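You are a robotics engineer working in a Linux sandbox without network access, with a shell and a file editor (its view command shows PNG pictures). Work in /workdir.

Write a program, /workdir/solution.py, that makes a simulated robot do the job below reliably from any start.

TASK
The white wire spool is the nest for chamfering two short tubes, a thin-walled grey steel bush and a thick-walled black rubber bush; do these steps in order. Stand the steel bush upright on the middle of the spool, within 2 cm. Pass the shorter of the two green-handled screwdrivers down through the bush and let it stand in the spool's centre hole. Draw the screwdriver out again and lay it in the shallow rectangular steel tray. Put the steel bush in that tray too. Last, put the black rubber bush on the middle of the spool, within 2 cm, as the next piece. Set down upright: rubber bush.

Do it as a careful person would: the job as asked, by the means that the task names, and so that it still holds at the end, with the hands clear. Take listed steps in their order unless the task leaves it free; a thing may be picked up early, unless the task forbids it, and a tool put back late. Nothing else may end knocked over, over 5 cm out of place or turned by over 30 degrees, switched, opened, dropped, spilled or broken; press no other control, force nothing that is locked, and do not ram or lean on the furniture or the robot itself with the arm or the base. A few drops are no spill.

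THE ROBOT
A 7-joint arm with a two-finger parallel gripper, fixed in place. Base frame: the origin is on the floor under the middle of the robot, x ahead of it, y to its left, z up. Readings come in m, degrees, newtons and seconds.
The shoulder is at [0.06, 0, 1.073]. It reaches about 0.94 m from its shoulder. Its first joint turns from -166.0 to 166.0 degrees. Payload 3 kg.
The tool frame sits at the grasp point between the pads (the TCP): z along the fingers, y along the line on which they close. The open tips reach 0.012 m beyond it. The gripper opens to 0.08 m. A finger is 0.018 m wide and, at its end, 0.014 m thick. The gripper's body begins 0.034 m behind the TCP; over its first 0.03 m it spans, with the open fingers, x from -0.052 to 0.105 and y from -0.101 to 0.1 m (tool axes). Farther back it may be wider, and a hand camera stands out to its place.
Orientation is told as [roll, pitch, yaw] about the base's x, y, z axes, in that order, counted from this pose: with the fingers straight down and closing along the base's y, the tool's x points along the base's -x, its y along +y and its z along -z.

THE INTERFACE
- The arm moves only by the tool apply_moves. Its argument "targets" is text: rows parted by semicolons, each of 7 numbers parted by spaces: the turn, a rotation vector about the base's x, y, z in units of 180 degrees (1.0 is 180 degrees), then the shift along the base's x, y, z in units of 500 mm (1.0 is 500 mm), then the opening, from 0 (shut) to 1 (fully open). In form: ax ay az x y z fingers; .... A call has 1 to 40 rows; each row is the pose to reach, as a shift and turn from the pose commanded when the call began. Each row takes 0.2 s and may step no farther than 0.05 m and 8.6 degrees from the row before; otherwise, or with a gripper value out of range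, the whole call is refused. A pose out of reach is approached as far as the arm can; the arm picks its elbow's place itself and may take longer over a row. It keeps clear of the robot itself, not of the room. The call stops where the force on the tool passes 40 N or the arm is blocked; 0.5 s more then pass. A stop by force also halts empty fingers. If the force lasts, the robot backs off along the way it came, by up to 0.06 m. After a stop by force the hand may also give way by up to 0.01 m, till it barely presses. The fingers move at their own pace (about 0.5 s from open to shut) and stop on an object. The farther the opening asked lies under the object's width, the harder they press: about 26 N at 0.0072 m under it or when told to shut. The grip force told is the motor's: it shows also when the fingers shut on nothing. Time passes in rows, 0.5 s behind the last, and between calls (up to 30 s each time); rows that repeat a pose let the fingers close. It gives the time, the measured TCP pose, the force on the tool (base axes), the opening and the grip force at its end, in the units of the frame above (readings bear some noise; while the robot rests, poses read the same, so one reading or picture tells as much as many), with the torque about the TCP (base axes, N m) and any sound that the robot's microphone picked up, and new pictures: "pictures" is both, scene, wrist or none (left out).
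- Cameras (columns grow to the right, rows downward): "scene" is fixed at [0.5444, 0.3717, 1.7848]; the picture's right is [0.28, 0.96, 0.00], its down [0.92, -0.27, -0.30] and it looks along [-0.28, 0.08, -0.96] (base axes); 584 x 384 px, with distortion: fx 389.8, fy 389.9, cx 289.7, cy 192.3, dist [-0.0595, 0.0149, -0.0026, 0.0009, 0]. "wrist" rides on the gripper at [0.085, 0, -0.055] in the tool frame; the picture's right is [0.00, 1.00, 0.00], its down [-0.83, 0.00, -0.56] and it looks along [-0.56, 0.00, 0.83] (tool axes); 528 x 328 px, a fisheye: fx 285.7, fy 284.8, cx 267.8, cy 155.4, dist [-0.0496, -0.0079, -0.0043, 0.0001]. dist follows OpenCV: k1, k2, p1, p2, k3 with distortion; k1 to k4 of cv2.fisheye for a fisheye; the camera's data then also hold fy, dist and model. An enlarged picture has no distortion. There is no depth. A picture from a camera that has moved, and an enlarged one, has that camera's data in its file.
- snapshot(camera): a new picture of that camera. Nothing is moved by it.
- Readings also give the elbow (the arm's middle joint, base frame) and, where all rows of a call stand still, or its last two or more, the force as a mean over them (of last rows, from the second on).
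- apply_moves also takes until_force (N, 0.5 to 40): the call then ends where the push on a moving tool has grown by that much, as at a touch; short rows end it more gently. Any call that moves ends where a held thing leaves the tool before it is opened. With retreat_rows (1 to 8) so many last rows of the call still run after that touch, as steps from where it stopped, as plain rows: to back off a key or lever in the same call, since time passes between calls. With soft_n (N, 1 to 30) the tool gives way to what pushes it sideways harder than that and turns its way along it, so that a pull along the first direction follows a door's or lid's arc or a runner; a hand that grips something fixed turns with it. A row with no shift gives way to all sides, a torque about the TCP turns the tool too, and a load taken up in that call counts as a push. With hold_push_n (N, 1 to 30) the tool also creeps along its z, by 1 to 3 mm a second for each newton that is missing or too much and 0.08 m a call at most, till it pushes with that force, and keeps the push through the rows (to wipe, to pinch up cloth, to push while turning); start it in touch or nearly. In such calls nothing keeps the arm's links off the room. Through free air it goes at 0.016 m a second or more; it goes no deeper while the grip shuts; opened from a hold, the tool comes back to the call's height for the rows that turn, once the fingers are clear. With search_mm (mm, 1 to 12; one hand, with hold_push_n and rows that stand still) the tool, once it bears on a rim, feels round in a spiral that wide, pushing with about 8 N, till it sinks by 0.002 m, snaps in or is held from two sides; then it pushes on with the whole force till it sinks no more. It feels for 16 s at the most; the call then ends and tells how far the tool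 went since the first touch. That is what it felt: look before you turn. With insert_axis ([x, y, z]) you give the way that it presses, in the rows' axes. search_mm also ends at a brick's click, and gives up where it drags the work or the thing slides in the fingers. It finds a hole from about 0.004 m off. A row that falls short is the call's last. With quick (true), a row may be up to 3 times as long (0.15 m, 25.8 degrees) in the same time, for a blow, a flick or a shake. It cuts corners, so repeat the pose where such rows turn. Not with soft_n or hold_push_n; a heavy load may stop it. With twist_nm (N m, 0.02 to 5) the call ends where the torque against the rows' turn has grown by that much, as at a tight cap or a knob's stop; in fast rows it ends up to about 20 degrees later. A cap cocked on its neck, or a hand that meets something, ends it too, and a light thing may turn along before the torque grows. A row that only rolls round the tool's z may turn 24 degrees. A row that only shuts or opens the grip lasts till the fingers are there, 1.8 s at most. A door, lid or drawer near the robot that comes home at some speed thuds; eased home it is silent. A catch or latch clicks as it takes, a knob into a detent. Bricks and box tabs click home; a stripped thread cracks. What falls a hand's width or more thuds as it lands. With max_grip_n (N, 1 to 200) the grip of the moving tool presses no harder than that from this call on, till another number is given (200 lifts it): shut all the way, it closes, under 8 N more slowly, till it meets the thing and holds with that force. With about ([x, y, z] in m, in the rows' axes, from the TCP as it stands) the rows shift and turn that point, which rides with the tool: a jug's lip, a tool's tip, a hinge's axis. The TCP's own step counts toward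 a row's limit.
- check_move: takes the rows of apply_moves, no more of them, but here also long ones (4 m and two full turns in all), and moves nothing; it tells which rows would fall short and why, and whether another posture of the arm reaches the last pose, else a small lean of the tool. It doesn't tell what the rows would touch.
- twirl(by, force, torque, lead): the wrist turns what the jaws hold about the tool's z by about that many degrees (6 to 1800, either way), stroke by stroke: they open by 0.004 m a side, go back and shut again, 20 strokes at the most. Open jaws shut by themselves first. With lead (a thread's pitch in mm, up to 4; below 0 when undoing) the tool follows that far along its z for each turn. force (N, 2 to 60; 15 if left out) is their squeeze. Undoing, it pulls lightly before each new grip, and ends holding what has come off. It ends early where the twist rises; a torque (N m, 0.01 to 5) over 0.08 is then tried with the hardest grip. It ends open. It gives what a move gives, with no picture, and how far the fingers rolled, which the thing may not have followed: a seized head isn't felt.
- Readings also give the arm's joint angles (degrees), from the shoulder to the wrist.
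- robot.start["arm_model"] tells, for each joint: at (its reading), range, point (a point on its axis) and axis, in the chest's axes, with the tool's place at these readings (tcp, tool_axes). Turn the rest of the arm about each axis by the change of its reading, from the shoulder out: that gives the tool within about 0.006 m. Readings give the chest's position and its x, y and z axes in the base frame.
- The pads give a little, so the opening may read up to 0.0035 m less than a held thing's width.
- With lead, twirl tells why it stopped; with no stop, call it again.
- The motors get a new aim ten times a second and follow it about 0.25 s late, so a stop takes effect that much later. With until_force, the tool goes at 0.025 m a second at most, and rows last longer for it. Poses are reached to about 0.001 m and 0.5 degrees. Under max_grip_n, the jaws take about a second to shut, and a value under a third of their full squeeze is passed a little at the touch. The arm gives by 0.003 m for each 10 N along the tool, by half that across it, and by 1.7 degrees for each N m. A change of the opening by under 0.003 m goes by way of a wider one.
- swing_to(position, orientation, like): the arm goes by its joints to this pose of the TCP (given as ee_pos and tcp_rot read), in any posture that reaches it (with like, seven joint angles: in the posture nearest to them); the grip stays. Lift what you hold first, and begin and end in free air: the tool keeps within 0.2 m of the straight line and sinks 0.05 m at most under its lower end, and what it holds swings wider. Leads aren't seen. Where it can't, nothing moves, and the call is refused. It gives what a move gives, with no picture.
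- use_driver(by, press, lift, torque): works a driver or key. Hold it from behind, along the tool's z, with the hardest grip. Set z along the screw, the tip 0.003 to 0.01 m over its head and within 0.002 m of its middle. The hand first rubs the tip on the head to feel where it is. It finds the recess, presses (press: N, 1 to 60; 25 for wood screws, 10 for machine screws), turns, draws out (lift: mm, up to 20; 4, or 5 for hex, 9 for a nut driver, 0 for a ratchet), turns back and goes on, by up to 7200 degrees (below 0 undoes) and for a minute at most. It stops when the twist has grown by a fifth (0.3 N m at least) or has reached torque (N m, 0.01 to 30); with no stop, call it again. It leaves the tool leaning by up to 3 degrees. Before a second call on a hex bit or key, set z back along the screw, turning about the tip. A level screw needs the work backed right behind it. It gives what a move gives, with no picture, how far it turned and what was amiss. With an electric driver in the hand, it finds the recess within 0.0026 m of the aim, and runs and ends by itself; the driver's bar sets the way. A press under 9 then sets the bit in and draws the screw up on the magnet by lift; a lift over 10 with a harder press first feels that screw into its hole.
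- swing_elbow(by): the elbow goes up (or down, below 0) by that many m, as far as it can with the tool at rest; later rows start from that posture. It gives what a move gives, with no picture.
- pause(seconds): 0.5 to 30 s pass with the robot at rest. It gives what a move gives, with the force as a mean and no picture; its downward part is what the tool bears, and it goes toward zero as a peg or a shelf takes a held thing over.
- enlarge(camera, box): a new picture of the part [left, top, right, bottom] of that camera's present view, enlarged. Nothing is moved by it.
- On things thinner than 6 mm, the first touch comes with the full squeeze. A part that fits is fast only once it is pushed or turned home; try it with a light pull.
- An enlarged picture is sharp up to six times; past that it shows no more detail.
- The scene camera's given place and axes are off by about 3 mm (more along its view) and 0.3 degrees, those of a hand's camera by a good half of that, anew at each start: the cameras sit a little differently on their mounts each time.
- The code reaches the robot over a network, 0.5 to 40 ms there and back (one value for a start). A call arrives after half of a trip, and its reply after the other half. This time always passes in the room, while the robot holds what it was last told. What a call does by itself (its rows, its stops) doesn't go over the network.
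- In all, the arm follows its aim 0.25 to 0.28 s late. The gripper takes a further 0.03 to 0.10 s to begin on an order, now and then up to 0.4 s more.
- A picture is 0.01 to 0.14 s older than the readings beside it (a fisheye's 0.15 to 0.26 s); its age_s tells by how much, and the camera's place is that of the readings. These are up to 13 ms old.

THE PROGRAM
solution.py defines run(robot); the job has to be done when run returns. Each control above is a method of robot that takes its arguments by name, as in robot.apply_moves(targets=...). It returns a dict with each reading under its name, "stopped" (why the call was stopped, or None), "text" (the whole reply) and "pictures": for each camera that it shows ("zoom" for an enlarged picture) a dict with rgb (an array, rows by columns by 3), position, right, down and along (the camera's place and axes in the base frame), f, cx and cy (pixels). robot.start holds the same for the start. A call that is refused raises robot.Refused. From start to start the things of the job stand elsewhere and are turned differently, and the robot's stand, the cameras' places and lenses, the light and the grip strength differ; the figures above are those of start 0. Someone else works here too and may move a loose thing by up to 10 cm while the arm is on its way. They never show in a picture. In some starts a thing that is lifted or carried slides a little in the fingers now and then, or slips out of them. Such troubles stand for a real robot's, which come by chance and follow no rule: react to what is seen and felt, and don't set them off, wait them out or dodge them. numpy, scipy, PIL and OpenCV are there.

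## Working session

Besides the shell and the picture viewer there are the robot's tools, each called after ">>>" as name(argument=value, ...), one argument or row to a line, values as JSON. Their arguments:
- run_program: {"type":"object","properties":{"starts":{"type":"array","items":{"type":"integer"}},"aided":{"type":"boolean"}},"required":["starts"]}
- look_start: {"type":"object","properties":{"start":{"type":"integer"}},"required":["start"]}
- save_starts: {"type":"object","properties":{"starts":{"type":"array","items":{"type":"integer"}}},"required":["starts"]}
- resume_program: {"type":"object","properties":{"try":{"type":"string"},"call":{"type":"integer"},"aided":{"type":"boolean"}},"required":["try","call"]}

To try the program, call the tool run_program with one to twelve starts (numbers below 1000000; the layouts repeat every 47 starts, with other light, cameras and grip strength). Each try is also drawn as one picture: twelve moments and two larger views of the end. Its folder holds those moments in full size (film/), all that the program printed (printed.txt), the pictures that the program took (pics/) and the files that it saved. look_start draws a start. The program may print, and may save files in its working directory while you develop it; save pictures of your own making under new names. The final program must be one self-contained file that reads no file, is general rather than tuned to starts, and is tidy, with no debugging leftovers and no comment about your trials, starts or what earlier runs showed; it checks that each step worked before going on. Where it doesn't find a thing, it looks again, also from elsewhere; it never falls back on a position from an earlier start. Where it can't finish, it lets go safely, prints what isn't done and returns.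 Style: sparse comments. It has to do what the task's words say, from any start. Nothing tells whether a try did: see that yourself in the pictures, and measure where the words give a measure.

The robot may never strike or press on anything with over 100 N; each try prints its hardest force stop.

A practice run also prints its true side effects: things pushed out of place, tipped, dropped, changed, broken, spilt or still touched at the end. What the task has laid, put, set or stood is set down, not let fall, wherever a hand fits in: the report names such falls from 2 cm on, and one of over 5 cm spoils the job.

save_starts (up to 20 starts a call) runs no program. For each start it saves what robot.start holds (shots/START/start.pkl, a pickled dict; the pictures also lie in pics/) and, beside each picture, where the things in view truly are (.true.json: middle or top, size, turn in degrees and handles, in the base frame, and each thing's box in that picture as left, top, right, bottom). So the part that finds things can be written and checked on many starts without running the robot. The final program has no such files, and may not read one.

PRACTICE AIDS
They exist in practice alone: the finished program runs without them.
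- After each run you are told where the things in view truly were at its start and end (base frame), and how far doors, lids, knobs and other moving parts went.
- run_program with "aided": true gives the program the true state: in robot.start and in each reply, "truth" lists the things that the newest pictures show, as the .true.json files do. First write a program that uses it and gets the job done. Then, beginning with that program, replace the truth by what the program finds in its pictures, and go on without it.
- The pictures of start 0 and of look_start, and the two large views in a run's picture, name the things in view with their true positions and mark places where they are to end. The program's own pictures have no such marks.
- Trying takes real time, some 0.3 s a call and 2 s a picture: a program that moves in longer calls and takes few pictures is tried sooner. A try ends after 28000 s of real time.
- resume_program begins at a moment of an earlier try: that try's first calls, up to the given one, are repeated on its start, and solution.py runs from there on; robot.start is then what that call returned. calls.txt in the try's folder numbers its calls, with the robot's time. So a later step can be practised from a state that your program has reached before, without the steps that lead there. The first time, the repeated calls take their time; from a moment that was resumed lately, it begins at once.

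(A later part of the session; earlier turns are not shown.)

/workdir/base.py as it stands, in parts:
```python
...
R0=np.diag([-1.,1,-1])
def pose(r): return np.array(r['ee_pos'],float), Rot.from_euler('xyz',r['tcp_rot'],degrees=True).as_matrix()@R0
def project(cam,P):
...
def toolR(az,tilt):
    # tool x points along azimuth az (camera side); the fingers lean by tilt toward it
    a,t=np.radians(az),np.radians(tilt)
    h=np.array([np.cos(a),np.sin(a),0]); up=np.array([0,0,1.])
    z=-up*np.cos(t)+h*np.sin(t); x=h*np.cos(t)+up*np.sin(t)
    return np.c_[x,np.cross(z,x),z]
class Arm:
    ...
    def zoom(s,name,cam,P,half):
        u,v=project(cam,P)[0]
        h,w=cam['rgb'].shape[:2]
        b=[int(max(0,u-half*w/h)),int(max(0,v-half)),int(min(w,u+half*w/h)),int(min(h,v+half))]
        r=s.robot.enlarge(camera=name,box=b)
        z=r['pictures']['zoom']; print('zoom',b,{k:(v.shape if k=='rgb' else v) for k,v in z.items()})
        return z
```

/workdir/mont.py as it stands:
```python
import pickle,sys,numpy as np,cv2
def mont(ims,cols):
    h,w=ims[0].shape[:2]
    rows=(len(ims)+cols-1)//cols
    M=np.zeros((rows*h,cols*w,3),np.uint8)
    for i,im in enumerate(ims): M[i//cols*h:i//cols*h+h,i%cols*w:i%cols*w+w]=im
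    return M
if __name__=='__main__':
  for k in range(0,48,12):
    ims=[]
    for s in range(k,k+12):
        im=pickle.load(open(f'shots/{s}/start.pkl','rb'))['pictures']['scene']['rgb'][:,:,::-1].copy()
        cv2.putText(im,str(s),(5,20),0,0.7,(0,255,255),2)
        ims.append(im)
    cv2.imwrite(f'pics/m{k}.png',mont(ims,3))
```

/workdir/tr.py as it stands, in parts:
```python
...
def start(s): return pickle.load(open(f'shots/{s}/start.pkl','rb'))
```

>>> run_program(
  starts=[0],
  aided=true,
)

```text
start 0: the program ran to its end; ended at 19 s after 25 calls; force stops 0; side effects: none; picture: runs/004_start0/film.png
truly, at the start (base frame, m): steel bush middle [0.121, 0.771, 0.77], turned -105.0 degrees; winding wire spool middle [0.343, 0.432, 0.787], turned -9.0 degrees; short screwdriver middle [0.016, 0.673, 0.77], turned -6.0 degrees; parts tray top [0.502, 0.639, 0.764], turned 156.0 degrees; hard rubber bush middle [0.561, 0.319, 0.773], turned 148.0 degrees; winding wire middle [0.251, 0.38, 0.76]
truly, at the end (base frame, m): steel bush middle [0.121, 0.771, 0.77], turned -105.0 degrees; winding wire spool middle [0.343, 0.432, 0.787], turned -9.0 degrees; short screwdriver middle [0.016, 0.673, 0.77], turned -6.0 degrees; parts tray top [0.502, 0.639, 0.764], turned 156.0 degrees; hard rubber bush middle [0.561, 0.319, 0.773], turned 148.0 degrees; plastic tub middle [0.714, 0.488, 0.803], turned 135.0 degrees; winding wire middle [0.251, 0.38, 0.76]; parts tray middle [0.502, 0.639, 0.772], turned 156.0 degrees; oil can middle [0.916, 0.152, 0.853], turned 155.0 degrees; rewound fan stator middle [0.919, 0.354, 0.837], turned -155.0 degrees; rewound fan bottom cover middle [0.919, 0.354, 0.778], turned -155.0 degrees
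truly, parts that move: tare key slides from 0 (shut) to 2 (open) mm: -0 at the start, -0 to -0 on the way, -0 at the end; combination pliers handle turns from 0 (shut) to 32 (open) degrees: 0 at the start, 0 to 0 on the way, 0 at the end
 -0.8261]), 'f': 987.5, 'cx': 303.2, 'cy': 357.7, 'age_s': 0.247, 'rgb': (528, 528, 3)}
go [0.121 0.771 0.97 ] -> [0.1227, 0.771, 0.9702] [0.2, 0.0, 85.3] None [1.4, 0.5, -1.1] 0.0798 [76.3, 50.9, 16.0, 57.4, -12.7, 73.2, 4.9]
every row is in reach
go [0.343 0.432 0.987] -> [0.3417, 0.4313, 0.9875] [0.1, -0.3, 57.2] None [0.0, -0.5, 1.0] 0.0798 [48.1, 0.4, 8.8, 131.4, 0.0, 47.9, -0.4]
go [0.343 0.432 0.887] -> [0.3433, 0.4326, 0.8871] [-0.2, 0.4, 56.7] None [0.2, -0.5, 0.3] 0.0798 [51.6, 11.9, 5.1, 133.8, -2.1, 34.7, 1.7]
t: 13.4
ee_pos: [0.3433, 0.4326, 0.8871]
tcp_rot: [-0.2, 0.4, 56.7]
force: [0.2, -0.5, 0.3]
ft_torque: [0.04, -0.03, -0.02]
gripper_width: 0.0798
gripper_force: 0.0
joint angles: [51.6, 11.9, 5.1, 133.8, -2.1, 34.7, 1.7]
elbow: [0.145, 0.1193, 1.3644]
joints allow a turn about the tool's z of: [120.0, -250.0]
chest position: [0.0, 0.0001, 1.0731]
chest axes: [[1.0, 0.0, 0.0], [0.0, 1.0, -0.0001], [0.0, 0.0001, 1.0]]
zoom [89, 18, 443, 238] {'position': array([0.296 , 0.3623, 0.9422]), 'right': array([-0.836 ,  0.5488, -0.0025]), 'down': array([0.4543, 0.6947, 0.5578]), 'along': array([ 0.3078,  0.4652, -0.8299]), 'f': 314.8, 'cx': 267.8, 'cy': 310.3, 'age_s': 0.226, 'rgb': (528, 528, 3)}
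go [0.343 0.432 0.987] -> [0.3466, 0.4314, 0.986] [-0.2, -0.2, 56.7] None [0.9, 0.4, -0.1] 0.0798 [50.5, 1.0, 6.0, 130.9, -0.4, 47.9, 0.0]
every row is in reach
go [0.561 0.319 0.973] -> [0.5566, 0.3188, 0.9734] [-0.1, 0.0, 32.6] None [-0.1, -0.9, 0.1] 0.0798 [36.9, 13.4, -4.4, 116.2, 1.2, 50.5, -0.7]
go [0.561 0.319 0.873] -> [0.5632, 0.3194, 0.8726] [0.0, 0.1, 32.5] None [0.0, 0.4, -1.1] 0.0798 [38.1, 24.1, -5.8, 117.3, 3.8, 38.9, -2.7]
t: 17.9
ee_pos: [0.5632, 0.3194, 0.8726]
tcp_rot: [0.0, 0.1, 32.5]
force: [0.0, 0.4, -1.1]
ft_torque: [-0.02, -0.01, 0.01]
gripper_width: 0.0798
gripper_force: 0.0
joint angles: [38.1, 24.1, -5.8, 117.3, 3.8, 38.9, -2.7]
elbow: [0.2278, 0.1175, 1.3304]
joints allow a turn about the tool's z of: [150.0, -240.0]
chest position: [0.0, 0.0001, 1.0731]
chest axes: [[1.0, 0.0, 0.0], [0.0, 1.0, 0.0], [0.0, 0.0, 1.0]]
zoom [195, 82, 340, 172] {'position': array([0.4907, 0.2738, 0.9273]), 'right': array([-0.5389,  0.8424,  0.0009]), 'down': array([0.6978, 0.4458, 0.5607]), 'along': array([ 0.4718,  0.3028, -0.8281]), 'f': 987.5, 'cx': 265.0, 'cy': 368.3, 'age_s': 0.223, 'rgb': (528, 528, 3)}
go [0.561 0.319 0.973] -> [0.5597, 0.3213, 0.9724] [0.0, 0.1, 32.6] None [0.6, 1.4, -0.9] 0.0798 [38.3, 14.2, -5.8, 115.2, 1.8, 50.8, -1.0]
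```

```bash
cd /workdir; ls runs/004_start0 runs/004_start0/pics; head -c 3000 runs/004_start0/calls.txt; grep '^go' runs/004_start0/printed.txt; python3 - <<'E'
import cv2,glob,numpy as np
from mont import mont
fs=sorted(glob.glob('runs/004_start0/pics/*zoom*.png'))
ims=[cv2.resize(cv2.imread(f),(528,528)) for f in fs]
print([cv2.imread(f).shape for f in fs])
cv2.imwrite('pics/a.png',mont(ims,3))
E
```

```text
runs/004_start0:
calls.txt
film
film.png
pics
printed.txt
solution.py

runs/004_start0/pics:
000_scene.json
000_scene.png
000_wrist.json
000_wrist.png
001_zoom.json
001_zoom.png
002_zoom.json
002_zoom.png
003_zoom.json
003_zoom.png
004_zoom.json
004_zoom.png
005_zoom.json
005_zoom.png
008_scene.json
008_scene.png
008_wrist.json
008_wrist.png
009_zoom.json
009_zoom.png
013_scene.json
013_scene.png
013_wrist.json
013_wrist.png
014_zoom.json
014_zoom.png
018_scene.json
018_scene.png
018_wrist.json
018_wrist.png
019_zoom.json
019_zoom.png
023_scene.json
023_scene.png
023_wrist.json
023_wrist.png
024_zoom.json
024_zoom.png
1 0.0 s enlarge
2 0.1 s enlarge
3 0.1 s enlarge
4 0.1 s enlarge
5 0.1 s enlarge
6 0.2 s check_move
7 3.5 s apply_moves
8 4.6 s apply_moves
9 4.7 s enlarge
10 5.8 s apply_moves
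11 5.8 s check_move
12 7.2 s apply_moves
13 8.4 s apply_moves
14 8.4 s enlarge
15 9.6 s apply_moves
16 9.6 s check_move
17 12.3 s apply_moves
18 13.4 s apply_moves
19 13.5 s enlarge
20 14.6 s apply_moves
21 14.6 s check_move
22 16.7 s apply_moves
23 17.9 s apply_moves
24 18.0 s enlarge
25 19.1 s apply_moves
go [0.016 0.673 0.97 ] -> [0.0169, 0.6745, 0.9703] [-0.1, 0.2, 93.6] None [-0.3, 0.2, 1.1] 0.0798 [77.2, 29.2, 19.5, 94.5, -11.1, 58.4, 6.7]
go [0.016 0.673 0.87 ] -> [0.0149, 0.6732, 0.8712] [0.1, -0.3, 93.6] None [0.1, 1.3, 0.0] 0.0798 [78.1, 37.0, 17.9, 97.8, -14.4, 47.2, 8.8]
go [0.016 0.673 0.97 ] -> [0.0179, 0.6714, 0.9694] [0.2, -0.1, 94.1] None [0.4, -0.5, -1.8] 0.0798 [76.0, 28.7, 20.7, 95.7, -11.4, 57.5, 6.3]
go [0.121 0.771 0.97 ] -> [0.1218, 0.7709, 0.9686] [-0.2, 0.3, 85.4] None [-0.7, 0.3, 0.2] 0.0798 [76.7, 51.1, 15.6, 57.1, -12.8, 73.6, 5.1]
go [0.121 0.771 0.87 ] -> [0.1162, 0.7703, 0.8698] [0.1, 0.0, 85.3] None [-0.3, -0.4, 1.0] 0.0798 [76.7, 56.4, 15.0, 62.6, -13.8, 62.6, 6.2]
go [0.121 0.771 0.97 ] -> [0.1227, 0.771, 0.9702] [0.2, 0.0, 85.3] None [1.4, 0.5, -1.1] 0.0798 [76.3, 50.9, 16.0, 57.4, -12.7, 73.2, 4.9]
go [0.343 0.432 0.987] -> [0.3417, 0.4313, 0.9875] [0.1, -0.3, 57.2] None [0.0, -0.5, 1.0] 0.0798 [48.1, 0.4, 8.8, 131.4, 0.0, 47.9, -0.4]
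go [0.343 0.432 0.887] -> [0.3433, 0.4326, 0.8871] [-0.2, 0.4, 56.7] None [0.2, -0.5, 0.3] 0.0798 [51.6, 11.9, 5.1, 133.8, -2.1, 34.7, 1.7]
go [0.343 0.432 0.987] -> [0.3466, 0.4314, 0.986] [-0.2, -0.2, 56.7] None [0.9, 0.4, -0.1] 0.0798 [50.5, 1.0, 6.0, 130.9, -0.4, 47.9, 0.0]
go [0.561 0.319 0.973] -> [0.5566, 0.3188, 0.9734] [-0.1, 0.0, 32.6] None [-0.1, -0.9, 0.1] 0.0798 [36.9, 13.4, -4.4, 116.2, 1.2, 50.5, -0.7]
go [0.561 0.319 0.873] -> [0.5632, 0.3194, 0.8726] [0.0, 0.1, 32.5] None [0.0, 0.4, -1.1] 0.0798 [38.1, 24.1, -5.8, 117.3, 3.8, 38.9, -2.7]
go [0.561 0.319 0.973] -> [0.5597, 0.3213, 0.9724] [0.0, 0.1, 32.6] None [0.6, 1.4, -0.9] 0.0798 [38.3, 14.2, -5.8, 115.2, 1.8, 50.8, -1.0]
[(385, 584, 3), (385, 584, 3), (385, 584, 3), (385, 584, 3), (385, 584, 3), (528, 528, 3), (528, 528, 3), (528, 528, 3), (528, 528, 3)]
```

View /workdir/pics/a.png

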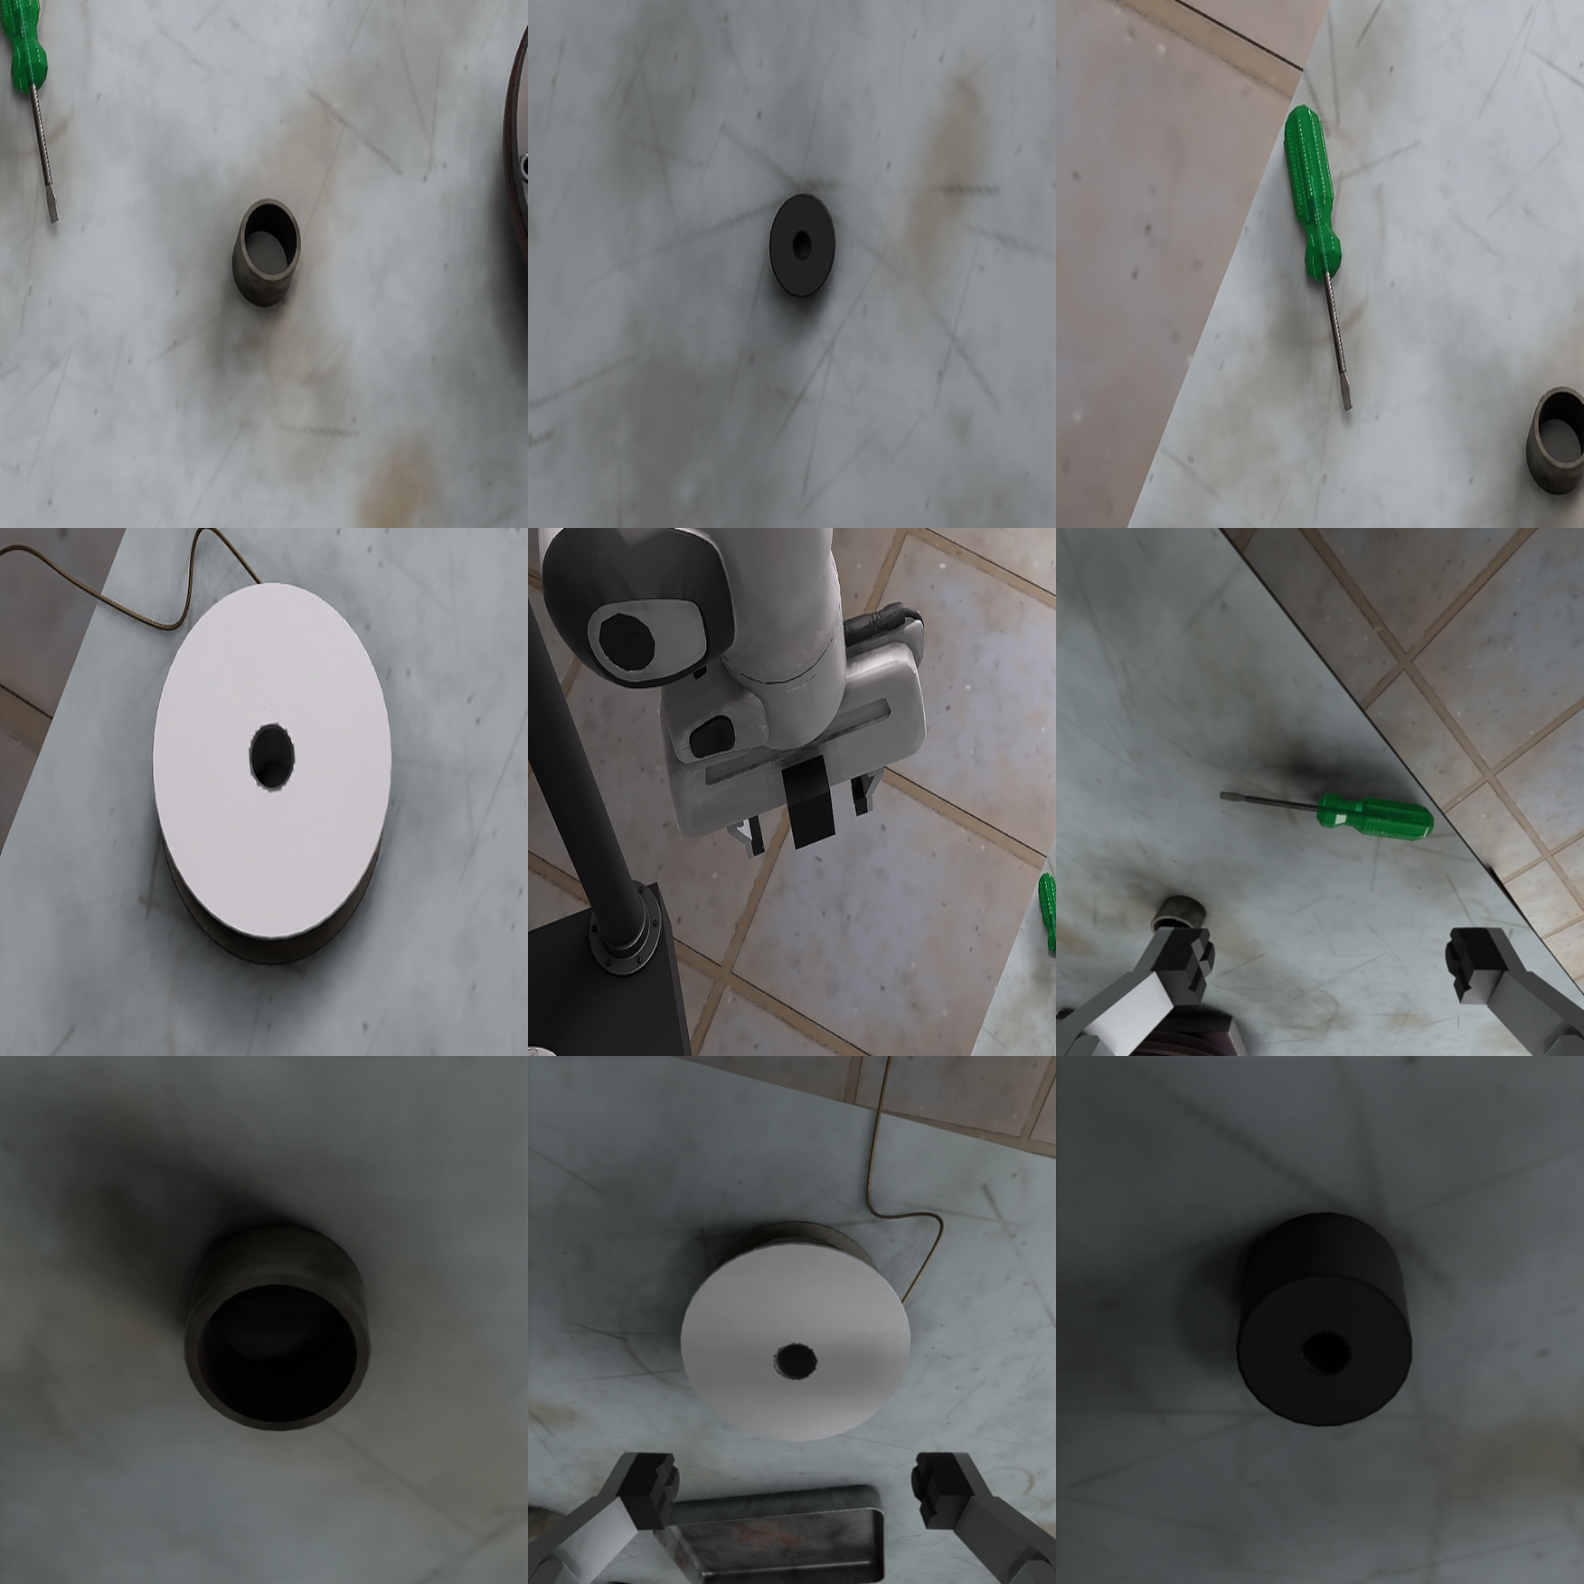

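```bash
cd /workdir; cat > dev.py <<'E'
import json,cv2,numpy as np
from base import project
from mont import mont
def load(f):
    f=f[:-4] if f.endswith('.png') else f
    c=json.load(open(f+'.json'))
    for k in ('position','right','down','along','dist'):
        if k in c: c[k]=np.array(c[k])
    c['rgb']=cv2.imread(f+'.png')[:,:,::-1].copy(); return c
def rect(cam,c,half,res,yaw=0,grid=.01,gain=1):
    n=int(2*half/res); g=(np.arange(n)-n/2+.5)*res
    X,Y=np.meshgrid(g,-g); a=np.radians(yaw)
    P=np.c_[c[0]+X.ravel()*np.cos(a)-Y.ravel()*np.sin(a),c[1]+X.ravel()*np.sin(a)+Y.ravel()*np.cos(a),np.full(n*n,c[2])]
    uv=project(cam,P).reshape(n,n,2).astype(np.float32)
    im=cv2.remap(cam['rgb'],uv,None,cv2.INTER_LINEAR)[:,:,::-1]
    im=np.clip(im*float(gain),0,255).astype(np.uint8).copy()
    if grid:
        o=im.copy()
        for k in range(-int(half/grid),int(half/grid)+1):
            p=int(n/2+k*grid/res); col=(0,0,255) if k==0 else (0,255,255)
            cv2.line(o,(p,0),(p,n),col,1); cv2.line(o,(0,p),(n,p),col,1)
        im=cv2.addWeighted(im,.75,o,.25,0)
    return im
E
python3 - <<'E'
from dev import *
d='runs/004_start0/pics/'
ims=[rect(load(d+'003_zoom'),[.016,.673,.77],.075,.00025,-6,gain=1.3),rect(load(d+'009_zoom'),[.016,.673,.77],.075,.00025,-6,gain=1.3),
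rect(load(d+'014_zoom'),[.121,.771,.78],.03,.0001,grid=.005,gain=3),rect(load(d+'024_zoom'),[.561,.319,.786],.03,.0001,grid=.005,gain=3),
rect(load(d+'004_zoom'),[.343,.432,.815],.06,.0002,gain=1.5),rect(load(d+'019_zoom'),[.343,.432,.815],.06,.0002,gain=1.5)]
cv2.imwrite('pics/a.png',mont(ims,3))
E
```

```text
(no output)
```

View /workdir/pics/a.png

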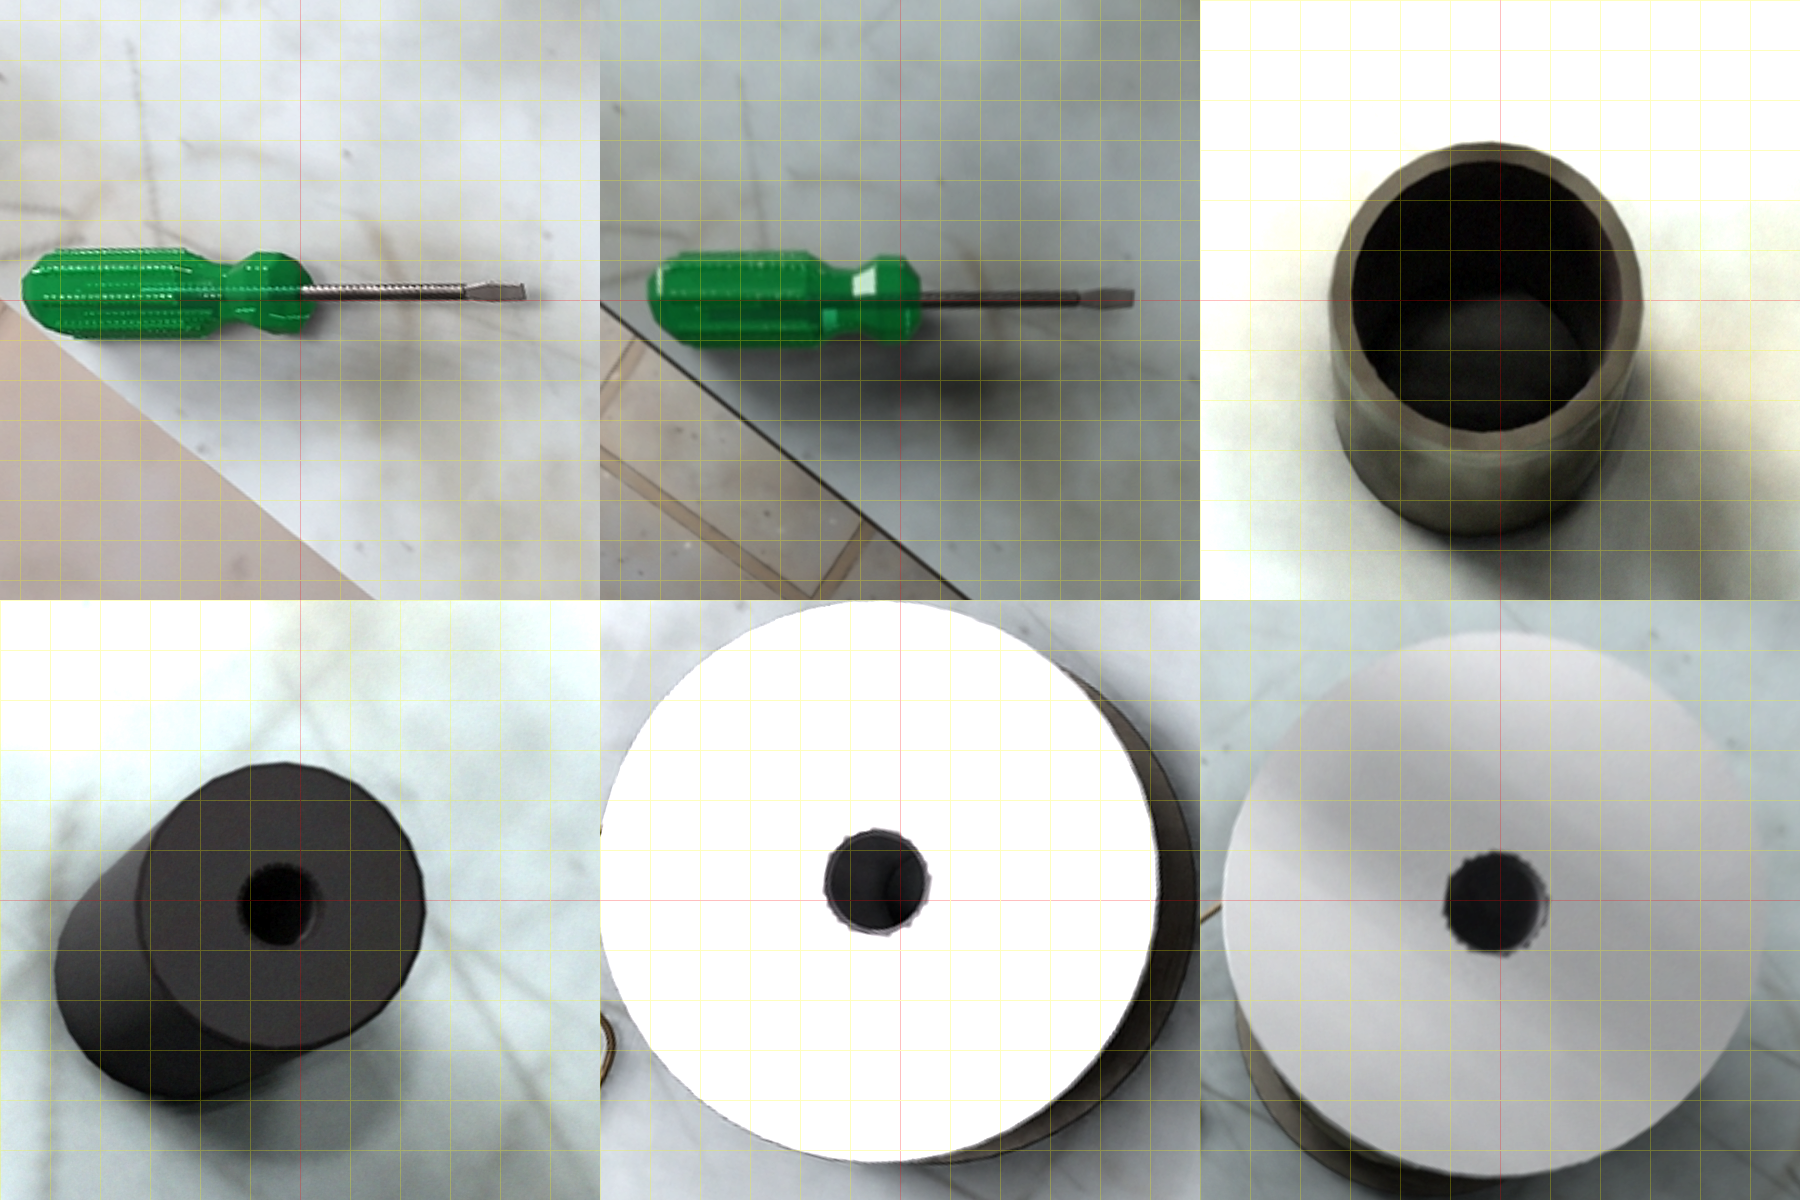

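```bash
cd /workdir; cat base.py > solution.py; cat >> solution.py <<'E'
def eul(R): return [float(v) for v in Rot.from_matrix(R@R0.T).as_euler('xyz',degrees=True)]
def run(robot):
    A=Arm(robot)
    sc=robot.start['pictures']['scene']
    p=np.array([.52,.40,1.15])
    v=p-sc['position']; v/=np.linalg.norm(v)
    z=np.array([.75,.65,0]); z-=v*(z@v); z/=np.linalg.norm(z)
    for R in (np.c_[np.cross(v,z),v,z], np.c_[v,np.cross(z,v),z], np.c_[-v,np.cross(z,-v),z]):
        try:
            A.r=robot.swing_to(position=[float(a) for a in p],orientation=eul(R))
        except robot.Refused as e:
            print('refused',e); continue
        print(A.r['text'])
        A.r=robot.pause(seconds=1); print(A.r['ee_pos'],A.r['tcp_rot'],eul(R))
        A.zoom('scene',sc,p-z*.07,95)
        print('POSE',A.r['ee_pos'],A.r['tcp_rot'])
    R=toolR(220,0)
    A.r=robot.swing_to(position=[.45,.45,1.0],orientation=eul(R)); print(A.r['text'])
    for k in range(3):
        r=robot.apply_moves(targets='0 0 0 0 0 -.08 1;0 0 0 0 0 -.16 1;0 0 0 0 0 -.2 1'); print(r['t'],r['ee_pos'],r['tcp_rot'])
        r=robot.pause(seconds=.5); print(r['t'],r['ee_pos'],r['tcp_rot'])
        r=robot.pause(seconds=1); print(r['t'],r['ee_pos'],r['tcp_rot'])
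        r=robot.apply_moves(targets='0 0 0 .02 0 .08 1;0 0 0 .04 0 .16 1;0 0 0 .05 0 .2 1;0 0 0 .05 0 .2 1'); print(r['t'],r['ee_pos'],r['tcp_rot'])
    r=robot.check_move(targets='0 0 0 .8 .8 0 1;0 0 0 0 0 0 1;0 0 .9 0 0 0 1;0 0 -.0 0 0 0 1;0 0 -.9 0 0 0 1'); print(r)
    r=robot.check_move(targets='0 0 0 .3 .3 0 1'); print(r)
    r=robot.check_move(targets='0 0 -.9 0 0 0 1'); print(r)
    r=robot.check_move(targets='0 0 .9 0 0 0 1'); print(r)
    r=robot.apply_moves(targets='0 0 0 0 0 0 0',pictures='wrist'); print(r['text'])
    r=robot.apply_moves(targets='0 0 0 0 0 0 .5',pictures='wrist'); print(r['text'])
    r=robot.snapshot(camera='wrist'); print(r.keys(), r['text'])
E
```

```text
(no output)
```

>>> run_program(
  starts=[0],
)

```text
start 0: the program ran to its end; ended at 20 s after 23 calls; force stops 0; side effects: none; picture: runs/005_start0/film.png
truly, at the start (base frame, m): steel bush middle [0.121, 0.771, 0.77], turned -105.0 degrees; winding wire spool middle [0.343, 0.432, 0.787], turned -9.0 degrees; short screwdriver middle [0.016, 0.673, 0.77], turned -6.0 degrees; parts tray top [0.502, 0.639, 0.764], turned 156.0 degrees; hard rubber bush middle [0.561, 0.319, 0.773], turned 148.0 degrees; winding wire middle [0.251, 0.38, 0.76]
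truly, at the end (base frame, m): steel bush middle [0.121, 0.771, 0.77], turned -105.0 degrees; winding wire spool middle [0.343, 0.432, 0.787], turned -9.0 degrees; short screwdriver middle [0.016, 0.673, 0.77], turned -6.0 degrees; parts tray top [0.502, 0.639, 0.764], turned 156.0 degrees; hard rubber bush middle [0.561, 0.319, 0.773], turned 148.0 degrees; plastic tub middle [0.714, 0.488, 0.803], turned 135.0 degrees; parts tray middle [0.502, 0.639, 0.772], turned 156.0 degrees; winding wire middle [0.251, 0.38, 0.76]; slot insulating paper middle [0.68, 0.734, 0.76], its own corners [[0.723, 0.756, 0.76], [0.65, 0.771, 0.76], [0.637, 0.712, 0.76], [0.711, 0.697, 0.76]], 100% lying open; leather wallet middle [0.771, 0.683, 0.774], turned 121.0 degrees
0.2, 40.0]
7.6 [0.475, 0.4505, 1.0003] [0.0, 0.2, 40.0]
8.7 [0.4767, 0.4505, 0.9001] [0.0, 0.2, 40.0]
9.7 [0.4768, 0.4503, 0.9005] [0.0, 0.2, 40.0]
11.2 [0.4768, 0.4503, 0.9004] [0.0, 0.2, 40.0]
12.6 [0.5005, 0.4493, 1.0] [0.0, 0.2, 40.0]
13.7 [0.4973, 0.4496, 0.8977] [0.0, 0.3, 40.0]
14.7 [0.4975, 0.4494, 0.8981] [0.0, 0.2, 40.0]
16.2 [0.4975, 0.4494, 0.8981] [0.0, 0.2, 40.0]
17.6 [0.5242, 0.4497, 0.999] [0.0, 0.2, 40.0]
{'stopped': None, 'text': 'would fall short: row 1, 2, 5 (row 1: the arm is stretched; short by 0.418 m and 0.0 degrees; another posture of the arm reaches the last pose)', 'would fall short': 'row 1, 2, 5 (row 1: the arm is stretched; short by 0.418 m and 0.0 degrees; another posture of the arm reaches the last pose)', 'pictures': {}}
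{'stopped': None, 'text': 'would fall short: row 1 (row 1: the arm is stretched; short by 0.065 m and 0.0 degrees; no clear posture reaches the last pose from here)', 'would fall short': 'row 1 (row 1: the arm is stretched; short by 0.065 m and 0.0 degrees; no clear posture reaches the last pose from here)', 'pictures': {}}
{'stopped': None, 'text': 'would fall short: row 1 (row 1: joint 7 at its end (1 is at the shoulder); short by 0.001 m and 9.0 degrees; another posture of the arm reaches the last pose)', 'would fall short': 'row 1 (row 1: joint 7 at its end (1 is at the shoulder); short by 0.001 m and 9.0 degrees; another posture of the arm reaches the last pose)', 'pictures': {}}
{'stopped': None, 'text': 'every row is in reach', 'every row is in reach': '', 'pictures': {}}
t: 18.8
ee_pos: [0.5242, 0.4497, 0.9989]
tcp_rot: [0.0, 0.2, 40.0]
force: [1.1, -0.1, 0.1]
mean force: [-0.05, 0.07, 0.02]
ft_torque: [-0.03, 0.01, -0.01]
gripper_width: 0.0
gripper_force: 20.5
joint angles: [26.8, 21.9, 19.5, 101.0, -8.4, 58.7, 9.4]
elbow: [0.216, 0.1095, 1.3384]
joints allow a turn about the tool's z of: [110.0, -240.0]
chest position: [0.0, 0.0001, 1.0731]
chest axes: [[1.0, 0.0, 0.0], [0.0, 1.0, 0.0], [0.0, 0.0, 1.0]]
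t: 19.7
ee_pos: [0.5241, 0.4497, 0.9989]
tcp_rot: [0.0, 0.2, 40.0]
force: [-0.1, -0.7, 0.5]
mean force: [0.24, 0.0, 0.15]
ft_torque: [-0.04, -0.02, -0.01]
gripper_width: 0.0401
gripper_force: 0.0
joint angles: [26.8, 21.9, 19.5, 101.0, -8.4, 58.7, 9.4]
elbow: [0.216, 0.1095, 1.3384]
joints allow a turn about the tool's z of: [110.0, -240.0]
chest position: [0.0, 0.0001, 1.0731]
chest axes: [[1.0, 0.0, 0.0], [0.0, 1.0, 0.0], [0.0, 0.0, 1.0]]
dict_keys(['stopped', 'text', 'taken', 'pictures']) taken
```

```bash
cd /workdir; grep -v -E '^(chest|elbow|force|ft_t|gripper_)' runs/005_start0/printed.txt | cut -c1-200 | head -48; python3 - <<'E'
import glob,re
from dev import *
from base import *
txt=open('runs/005_start0/printed.txt').read()
ps=[eval('('+l[5:].replace('] [','],[')+')') for l in txt.split('\n') if l.startswith('POSE')]
ims=[]
for k,(f,(p,e)) in enumerate(zip(sorted(glob.glob('runs/005_start0/pics/*zoom.png')),ps)):
    c=load(f); p,R=pose({'ee_pos':p,'tcp_rot':e})
    res=.0005;n=600; g=(np.arange(n)-n/2+.5)*res
    U,V=np.meshgrid(g,g)
    ax=0 if abs(R[:,1]@c['along'])>.7 else 1
    P=p+U.reshape(-1,1)*R[:,ax]+(V.reshape(-1,1)-.1)*R[:,2]
    im=cv2.remap(c['rgb'],project(c,P).reshape(n,n,2).astype(np.float32),None,1)[:,:,::-1].copy()
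    im=(255*(im/255.)**.7).astype(np.uint8)
    o=im.copy()
    for j in range(0,600,20):
        cv2.line(o,(j,0),(j,n),(0,0,255) if j==300 else (0,255,255),1); cv2.line(o,(0,j),(n,j),(0,0,255) if j==500 else (0,255,255),1)
    ims.append(cv2.addWeighted(im,.8,o,.2,0))
cv2.imwrite('pics/a.png',mont(ims,3))
E
```

```text
refused it found no way there; nothing moved
refused it found no way there; nothing moved
refused it found no way there; nothing moved
t: 2.6
ee_pos: [0.4509, 0.4502, 0.9996]
tcp_rot: [0.0, 0.2, 40.0]
joint angles: [28.3, 13.4, 21.9, 113.1, -5.9, 54.8, 13.1]
3.7 [0.4505, 0.4482, 0.8991] [0.0, 0.2, 40.0]
4.7 [0.4505, 0.448, 0.8992] [0.0, 0.2, 40.0]
6.3 [0.4505, 0.448, 0.8991] [0.0, 0.2, 40.0]
7.6 [0.475, 0.4505, 1.0003] [0.0, 0.2, 40.0]
8.7 [0.4767, 0.4505, 0.9001] [0.0, 0.2, 40.0]
9.7 [0.4768, 0.4503, 0.9005] [0.0, 0.2, 40.0]
11.2 [0.4768, 0.4503, 0.9004] [0.0, 0.2, 40.0]
12.6 [0.5005, 0.4493, 1.0] [0.0, 0.2, 40.0]
13.7 [0.4973, 0.4496, 0.8977] [0.0, 0.3, 40.0]
14.7 [0.4975, 0.4494, 0.8981] [0.0, 0.2, 40.0]
16.2 [0.4975, 0.4494, 0.8981] [0.0, 0.2, 40.0]
17.6 [0.5242, 0.4497, 0.999] [0.0, 0.2, 40.0]
{'stopped': None, 'text': 'would fall short: row 1, 2, 5 (row 1: the arm is stretched; short by 0.418 m and 0.0 degrees; another posture of the arm reaches the last pose)', 'would fall short': 'row 1,
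{'stopped': None, 'text': 'would fall short: row 1 (row 1: the arm is stretched; short by 0.065 m and 0.0 degrees; no clear posture reaches the last pose from here)', 'would fall short': 'row 1 (row 1
{'stopped': None, 'text': 'would fall short: row 1 (row 1: joint 7 at its end (1 is at the shoulder); short by 0.001 m and 9.0 degrees; another posture of the arm reaches the last pose)', 'would fall 
{'stopped': None, 'text': 'every row is in reach', 'every row is in reach': '', 'pictures': {}}
t: 18.8
ee_pos: [0.5242, 0.4497, 0.9989]
tcp_rot: [0.0, 0.2, 40.0]
mean force: [-0.05, 0.07, 0.02]
joint angles: [26.8, 21.9, 19.5, 101.0, -8.4, 58.7, 9.4]
joints allow a turn about the tool's z of: [110.0, -240.0]
t: 19.7
ee_pos: [0.5241, 0.4497, 0.9989]
tcp_rot: [0.0, 0.2, 40.0]
mean force: [0.24, 0.0, 0.15]
joint angles: [26.8, 21.9, 19.5, 101.0, -8.4, 58.7, 9.4]
joints allow a turn about the tool's z of: [110.0, -240.0]
dict_keys(['stopped', 'text', 'taken', 'pictures']) takenTraceback (most recent call last):
  File "<stdin>", line 19, in <module>
  File "/workdir/mont.py", line 3, in mont
    h,w=ims[0].shape[:2]
        ~~~^^^
IndexError: list index out of range
```

View /workdir/pics/a.png

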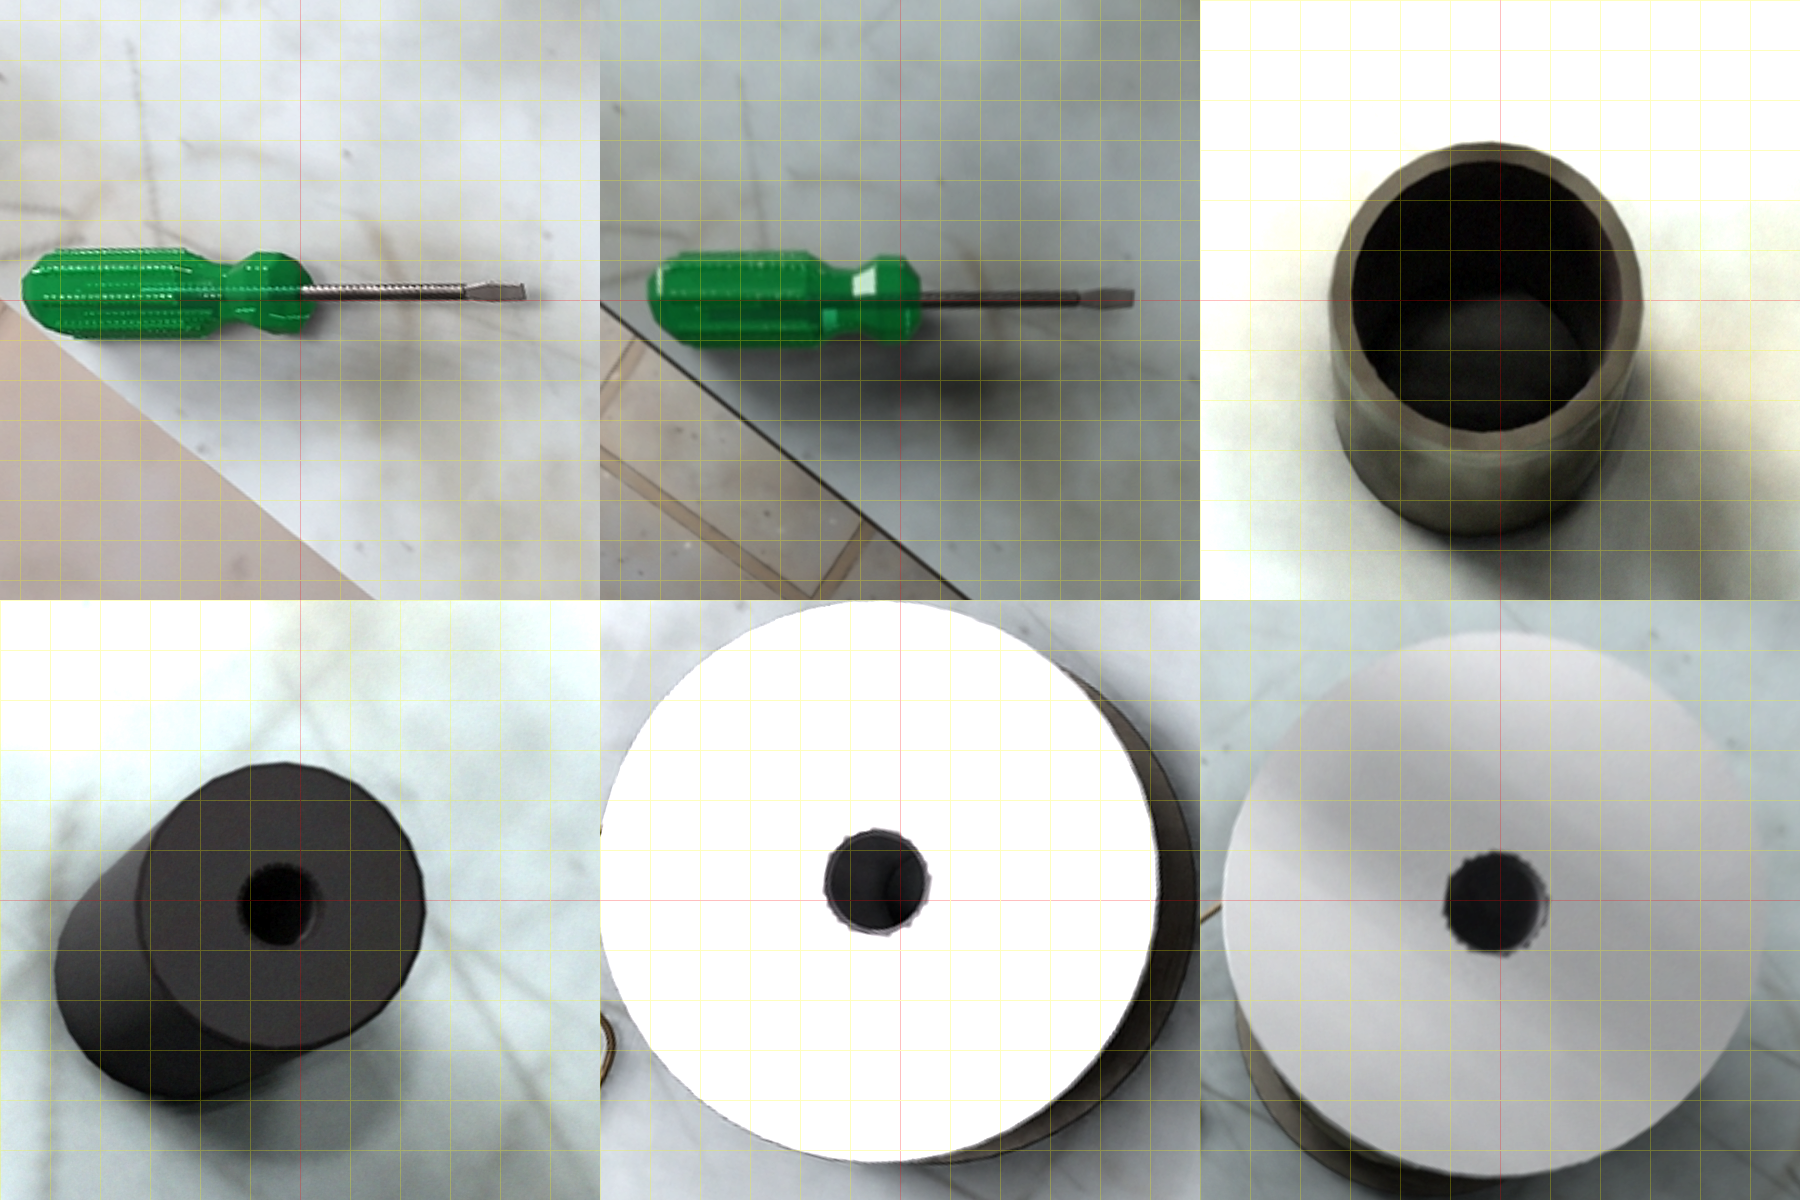

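```bash
cd /workdir; cat > kin.py <<'E'
import numpy as np
from scipy.spatial.transform import Rotation as Rot
class Kinematics:
    def __init__(self, start):
        m = start['arm_model']
        chest = np.array(start['chest position'])
        self.q0 = np.radians(m['at'])
        self.lo, self.hi = np.radians(m['range']).T
        self.points = np.array(m['point']) + chest
        self.axes = np.array(m['axis']) / np.linalg.norm(m['axis'], axis=1)[:, None]
        self.tcp = np.array(m['tcp']) + chest
        self.tool = np.array(m['tool_axes']).T
        self.cross = np.array([np.cross(np.eye(3), a) for a in self.axes])

    def forward(self, q):
        n = len(q)
        R, t = np.tile(np.eye(3), (n, 1, 1)), np.zeros((n, 3))
        points, axes = np.empty((n, 7, 3)), np.empty((n, 7, 3))
        for j in range(7):
            points[:, j], axes[:, j] = R @ self.points[j] + t, R @ self.axes[j]
            a, K = (q[:, j] - self.q0[j])[:, None, None], self.cross[j]
            R = R @ (np.eye(3) + np.sin(a) * K + (1 - np.cos(a)) * (K @ K))
            t = points[:, j] - R @ self.points[j]
        return R @ self.tcp + t, R @ self.tool, points, axes

    def solve(self, p, R, q, steps=40):
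        q = np.array(np.broadcast_to(q, (len(p), 7)))
        mid, half = (self.hi + self.lo) / 2, (self.hi - self.lo) / 2
        for k in range(steps + 1):
            at, turn, points, axes = self.forward(q)
            e = np.c_[p - at, 0.3 * Rot.from_matrix(R @ turn.transpose(0, 2, 1)).as_rotvec()]
            size = np.linalg.norm(e, axis=1)
            if k == steps:
                return q, size
            e *= np.minimum(1, 0.1 / (size + 1e-9))[:, None]
            J = np.concatenate([np.cross(axes, at[:, None] - points), 0.3 * axes], 2).transpose(0, 2, 1)
            away = -0.15 * ((q - mid) / half) ** 5 * (k < steps - 6)
            e = e[..., None] - J @ away[..., None]
            Jt = J.transpose(0, 2, 1)
            q = np.clip(q + away + (Jt @ np.linalg.solve(J @ Jt + 6e-4 * np.eye(6), e))[..., 0], self.lo, self.hi)
E
python3 - <<'E'
from kin import *; from tr import *; from base import *
import time
np.set_printoptions(precision=3,suppress=True,linewidth=200)
d=start(0); K=Kinematics(d)
print(K.forward(np.radians([[51.6, 11.9, 5.1, 133.8, -2.1, 34.7, 1.7],[76.7, 56.4, 15.0, 62.6, -13.8, 62.6, 6.2]]))[0],'vs [0.3433, 0.4326, 0.8871] [0.1162, 0.7703, 0.8698]')
azs=np.arange(0,360,15)
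for name,h,tilts,rs in (('insert',.86,[-45,-55,-65,-90,65,90],[.39,.5,.6,.67]),('pick',.775,[-20,0,20,35,45],[.48,.6,.7,.76,.82,.88])):
  print(name,'  camera azimuth rel. outward 0..345')
  for t in tilts:
    for r in rs:
        p=np.tile([.06+r,0,h],(len(azs),1)); R=np.array([toolR(a,t) for a in azs])
        q=np.tile(np.radians([0,20,0,110,0,50,0]),(len(azs),1)); q[:,6]=np.radians((180-azs+225)%360-225)
        t0=time.time(); q,e=K.solve(p,R,q,60)
        m=np.degrees(np.minimum(q-K.lo,K.hi-q).min(1))
        print('%4d %.2f'%(t,r),''.join('.' if ee>.001 else str(min(9,int(mm/5))) for ee,mm in zip(e,m)))
print(time.time()-t0)
E
```

```text
[[0.343 0.433 0.887]
 [0.116 0.77  0.869]] vs [0.3433, 0.4326, 0.8871] [0.1162, 0.7703, 0.8698]
insert   camera azimuth rel. outward 0..345
 -45 0.39 6543442.......2234567887
 -45 0.50 765335665.....6677999998
 -45 0.60 764224578630002999999998
 -45 0.67 ...0135687421249999986..
 -55 0.39 7654344.......2234578998
 -55 0.50 865434450.....6678999999
 -55 0.60 443223456.1...1999999875
 -55 0.67 ....1345562...2999986...
 -65 0.39 7764234.......1235689998
 -65 0.50 87542334......5678999999
 -65 0.60 ...112333.0...09999986..
 -65 0.67 ....0233331...1999973...
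 -90 0.39 88761111......2356899998
 -90 0.50 33431110......5689998754
 -90 0.60 ....0110..0...0799875...
 -90 0.67 .....011..0...088864....
  65 0.39 ....3568999999999865321.
  65 0.50 ....7899999999999998765.
  65 0.60 ...0999987.....78999990.
  65 0.67 ....99973.......3799991.
  90 0.39 ....5689999999999986532.
  90 0.50 ....8999876434678999865.
  90 0.60 ....99975.......5789990.
  90 0.67 ....9864.........468880.
pick   camera azimuth rel. outward 0..345
 -20 0.48 875457766543334667788999
 -20 0.60 865346799876667899999999
 -20 0.70 653124689998889999988776
 -20 0.76 ....03567888888887764...
 -20 0.82 ........456666654.......
 -20 0.88 ........................
   0 0.48 777577776666666666666667
   0 0.60 976467999999999999999999
   0 0.70 864246899999999999999999
   0 0.76 653135677777777777777777
   0 0.82 ........................
   0 0.88 ........................
  20 0.48 335677788999999988776643
  20 0.60 678499999999999999999876
  20 0.70 986279998777677789999999
  20 0.76 874167764.......46778888
  20 0.82 652.3...............4566
  20 0.88 ........................
  35 0.48 ...17789999999999987730.
  35 0.60 112499999999899999999731
  35 0.70 3461998764.....467899964
  35 0.76 6740876...........678886
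  35 0.82 652.5...............5666
  35 0.88 32.....................3
  45 0.48 ...0789999999999999877..
  45 0.60 ..039999987767789999961.
  45 0.70 015099864.......46889841
  45 0.76 233.875...........567753
  45 0.82 442.5...............5665
  45 0.88 31....................33
0.023715972900390625
```

```bash
cd /workdir; cat base.py kin.py > solution.py; cat >> solution.py <<'E'
def eul(R): return [float(v) for v in Rot.from_matrix(R@R0.T).as_euler('xyz',degrees=True)]
def run(robot):
    A=Arm(robot); K=Kinematics(robot.start)
    sc=robot.start['pictures']['scene']
    p=np.array([.50,.55,1.08])
    v=p-sc['position']; v/=np.linalg.norm(v)
    for mode in range(3):
        Rs=[]
        for a in np.radians(np.arange(0,360,15)):
            z=np.array([np.cos(a),np.sin(a),0]); z-=v*(z@v); z/=np.linalg.norm(z)
            Rs+=[[np.c_[np.cross(v,z),v,z],np.c_[np.cross(-v,z),-v,z]], [np.c_[v,np.cross(z,v),z]], [np.c_[-v,np.cross(z,-v),z]]][mode]
        Rs=np.array(Rs)
        q,e=K.solve(np.tile(p,(len(Rs),1)),Rs,np.radians(A.r['joint angles']),100)
        m=np.minimum(q-K.lo,K.hi-q).min(1)-100*e
        for i in np.argsort(-m)[:8]:
            R=Rs[i]
            try:
                A.r=robot.swing_to(position=[float(a) for a in p],orientation=eul(R),like=[float(a) for a in np.degrees(q[i])])
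            except robot.Refused as e:
                print('refused',e,np.degrees(q[i]).round()); continue
            print(A.r['joint angles'],np.degrees(q[i]).round())
            A.zoom('scene',sc,p-R[:,2]*.07,95)
            print('POSE',A.r['ee_pos'],A.r['tcp_rot'])
            break
E
```

```text
(no output)
```

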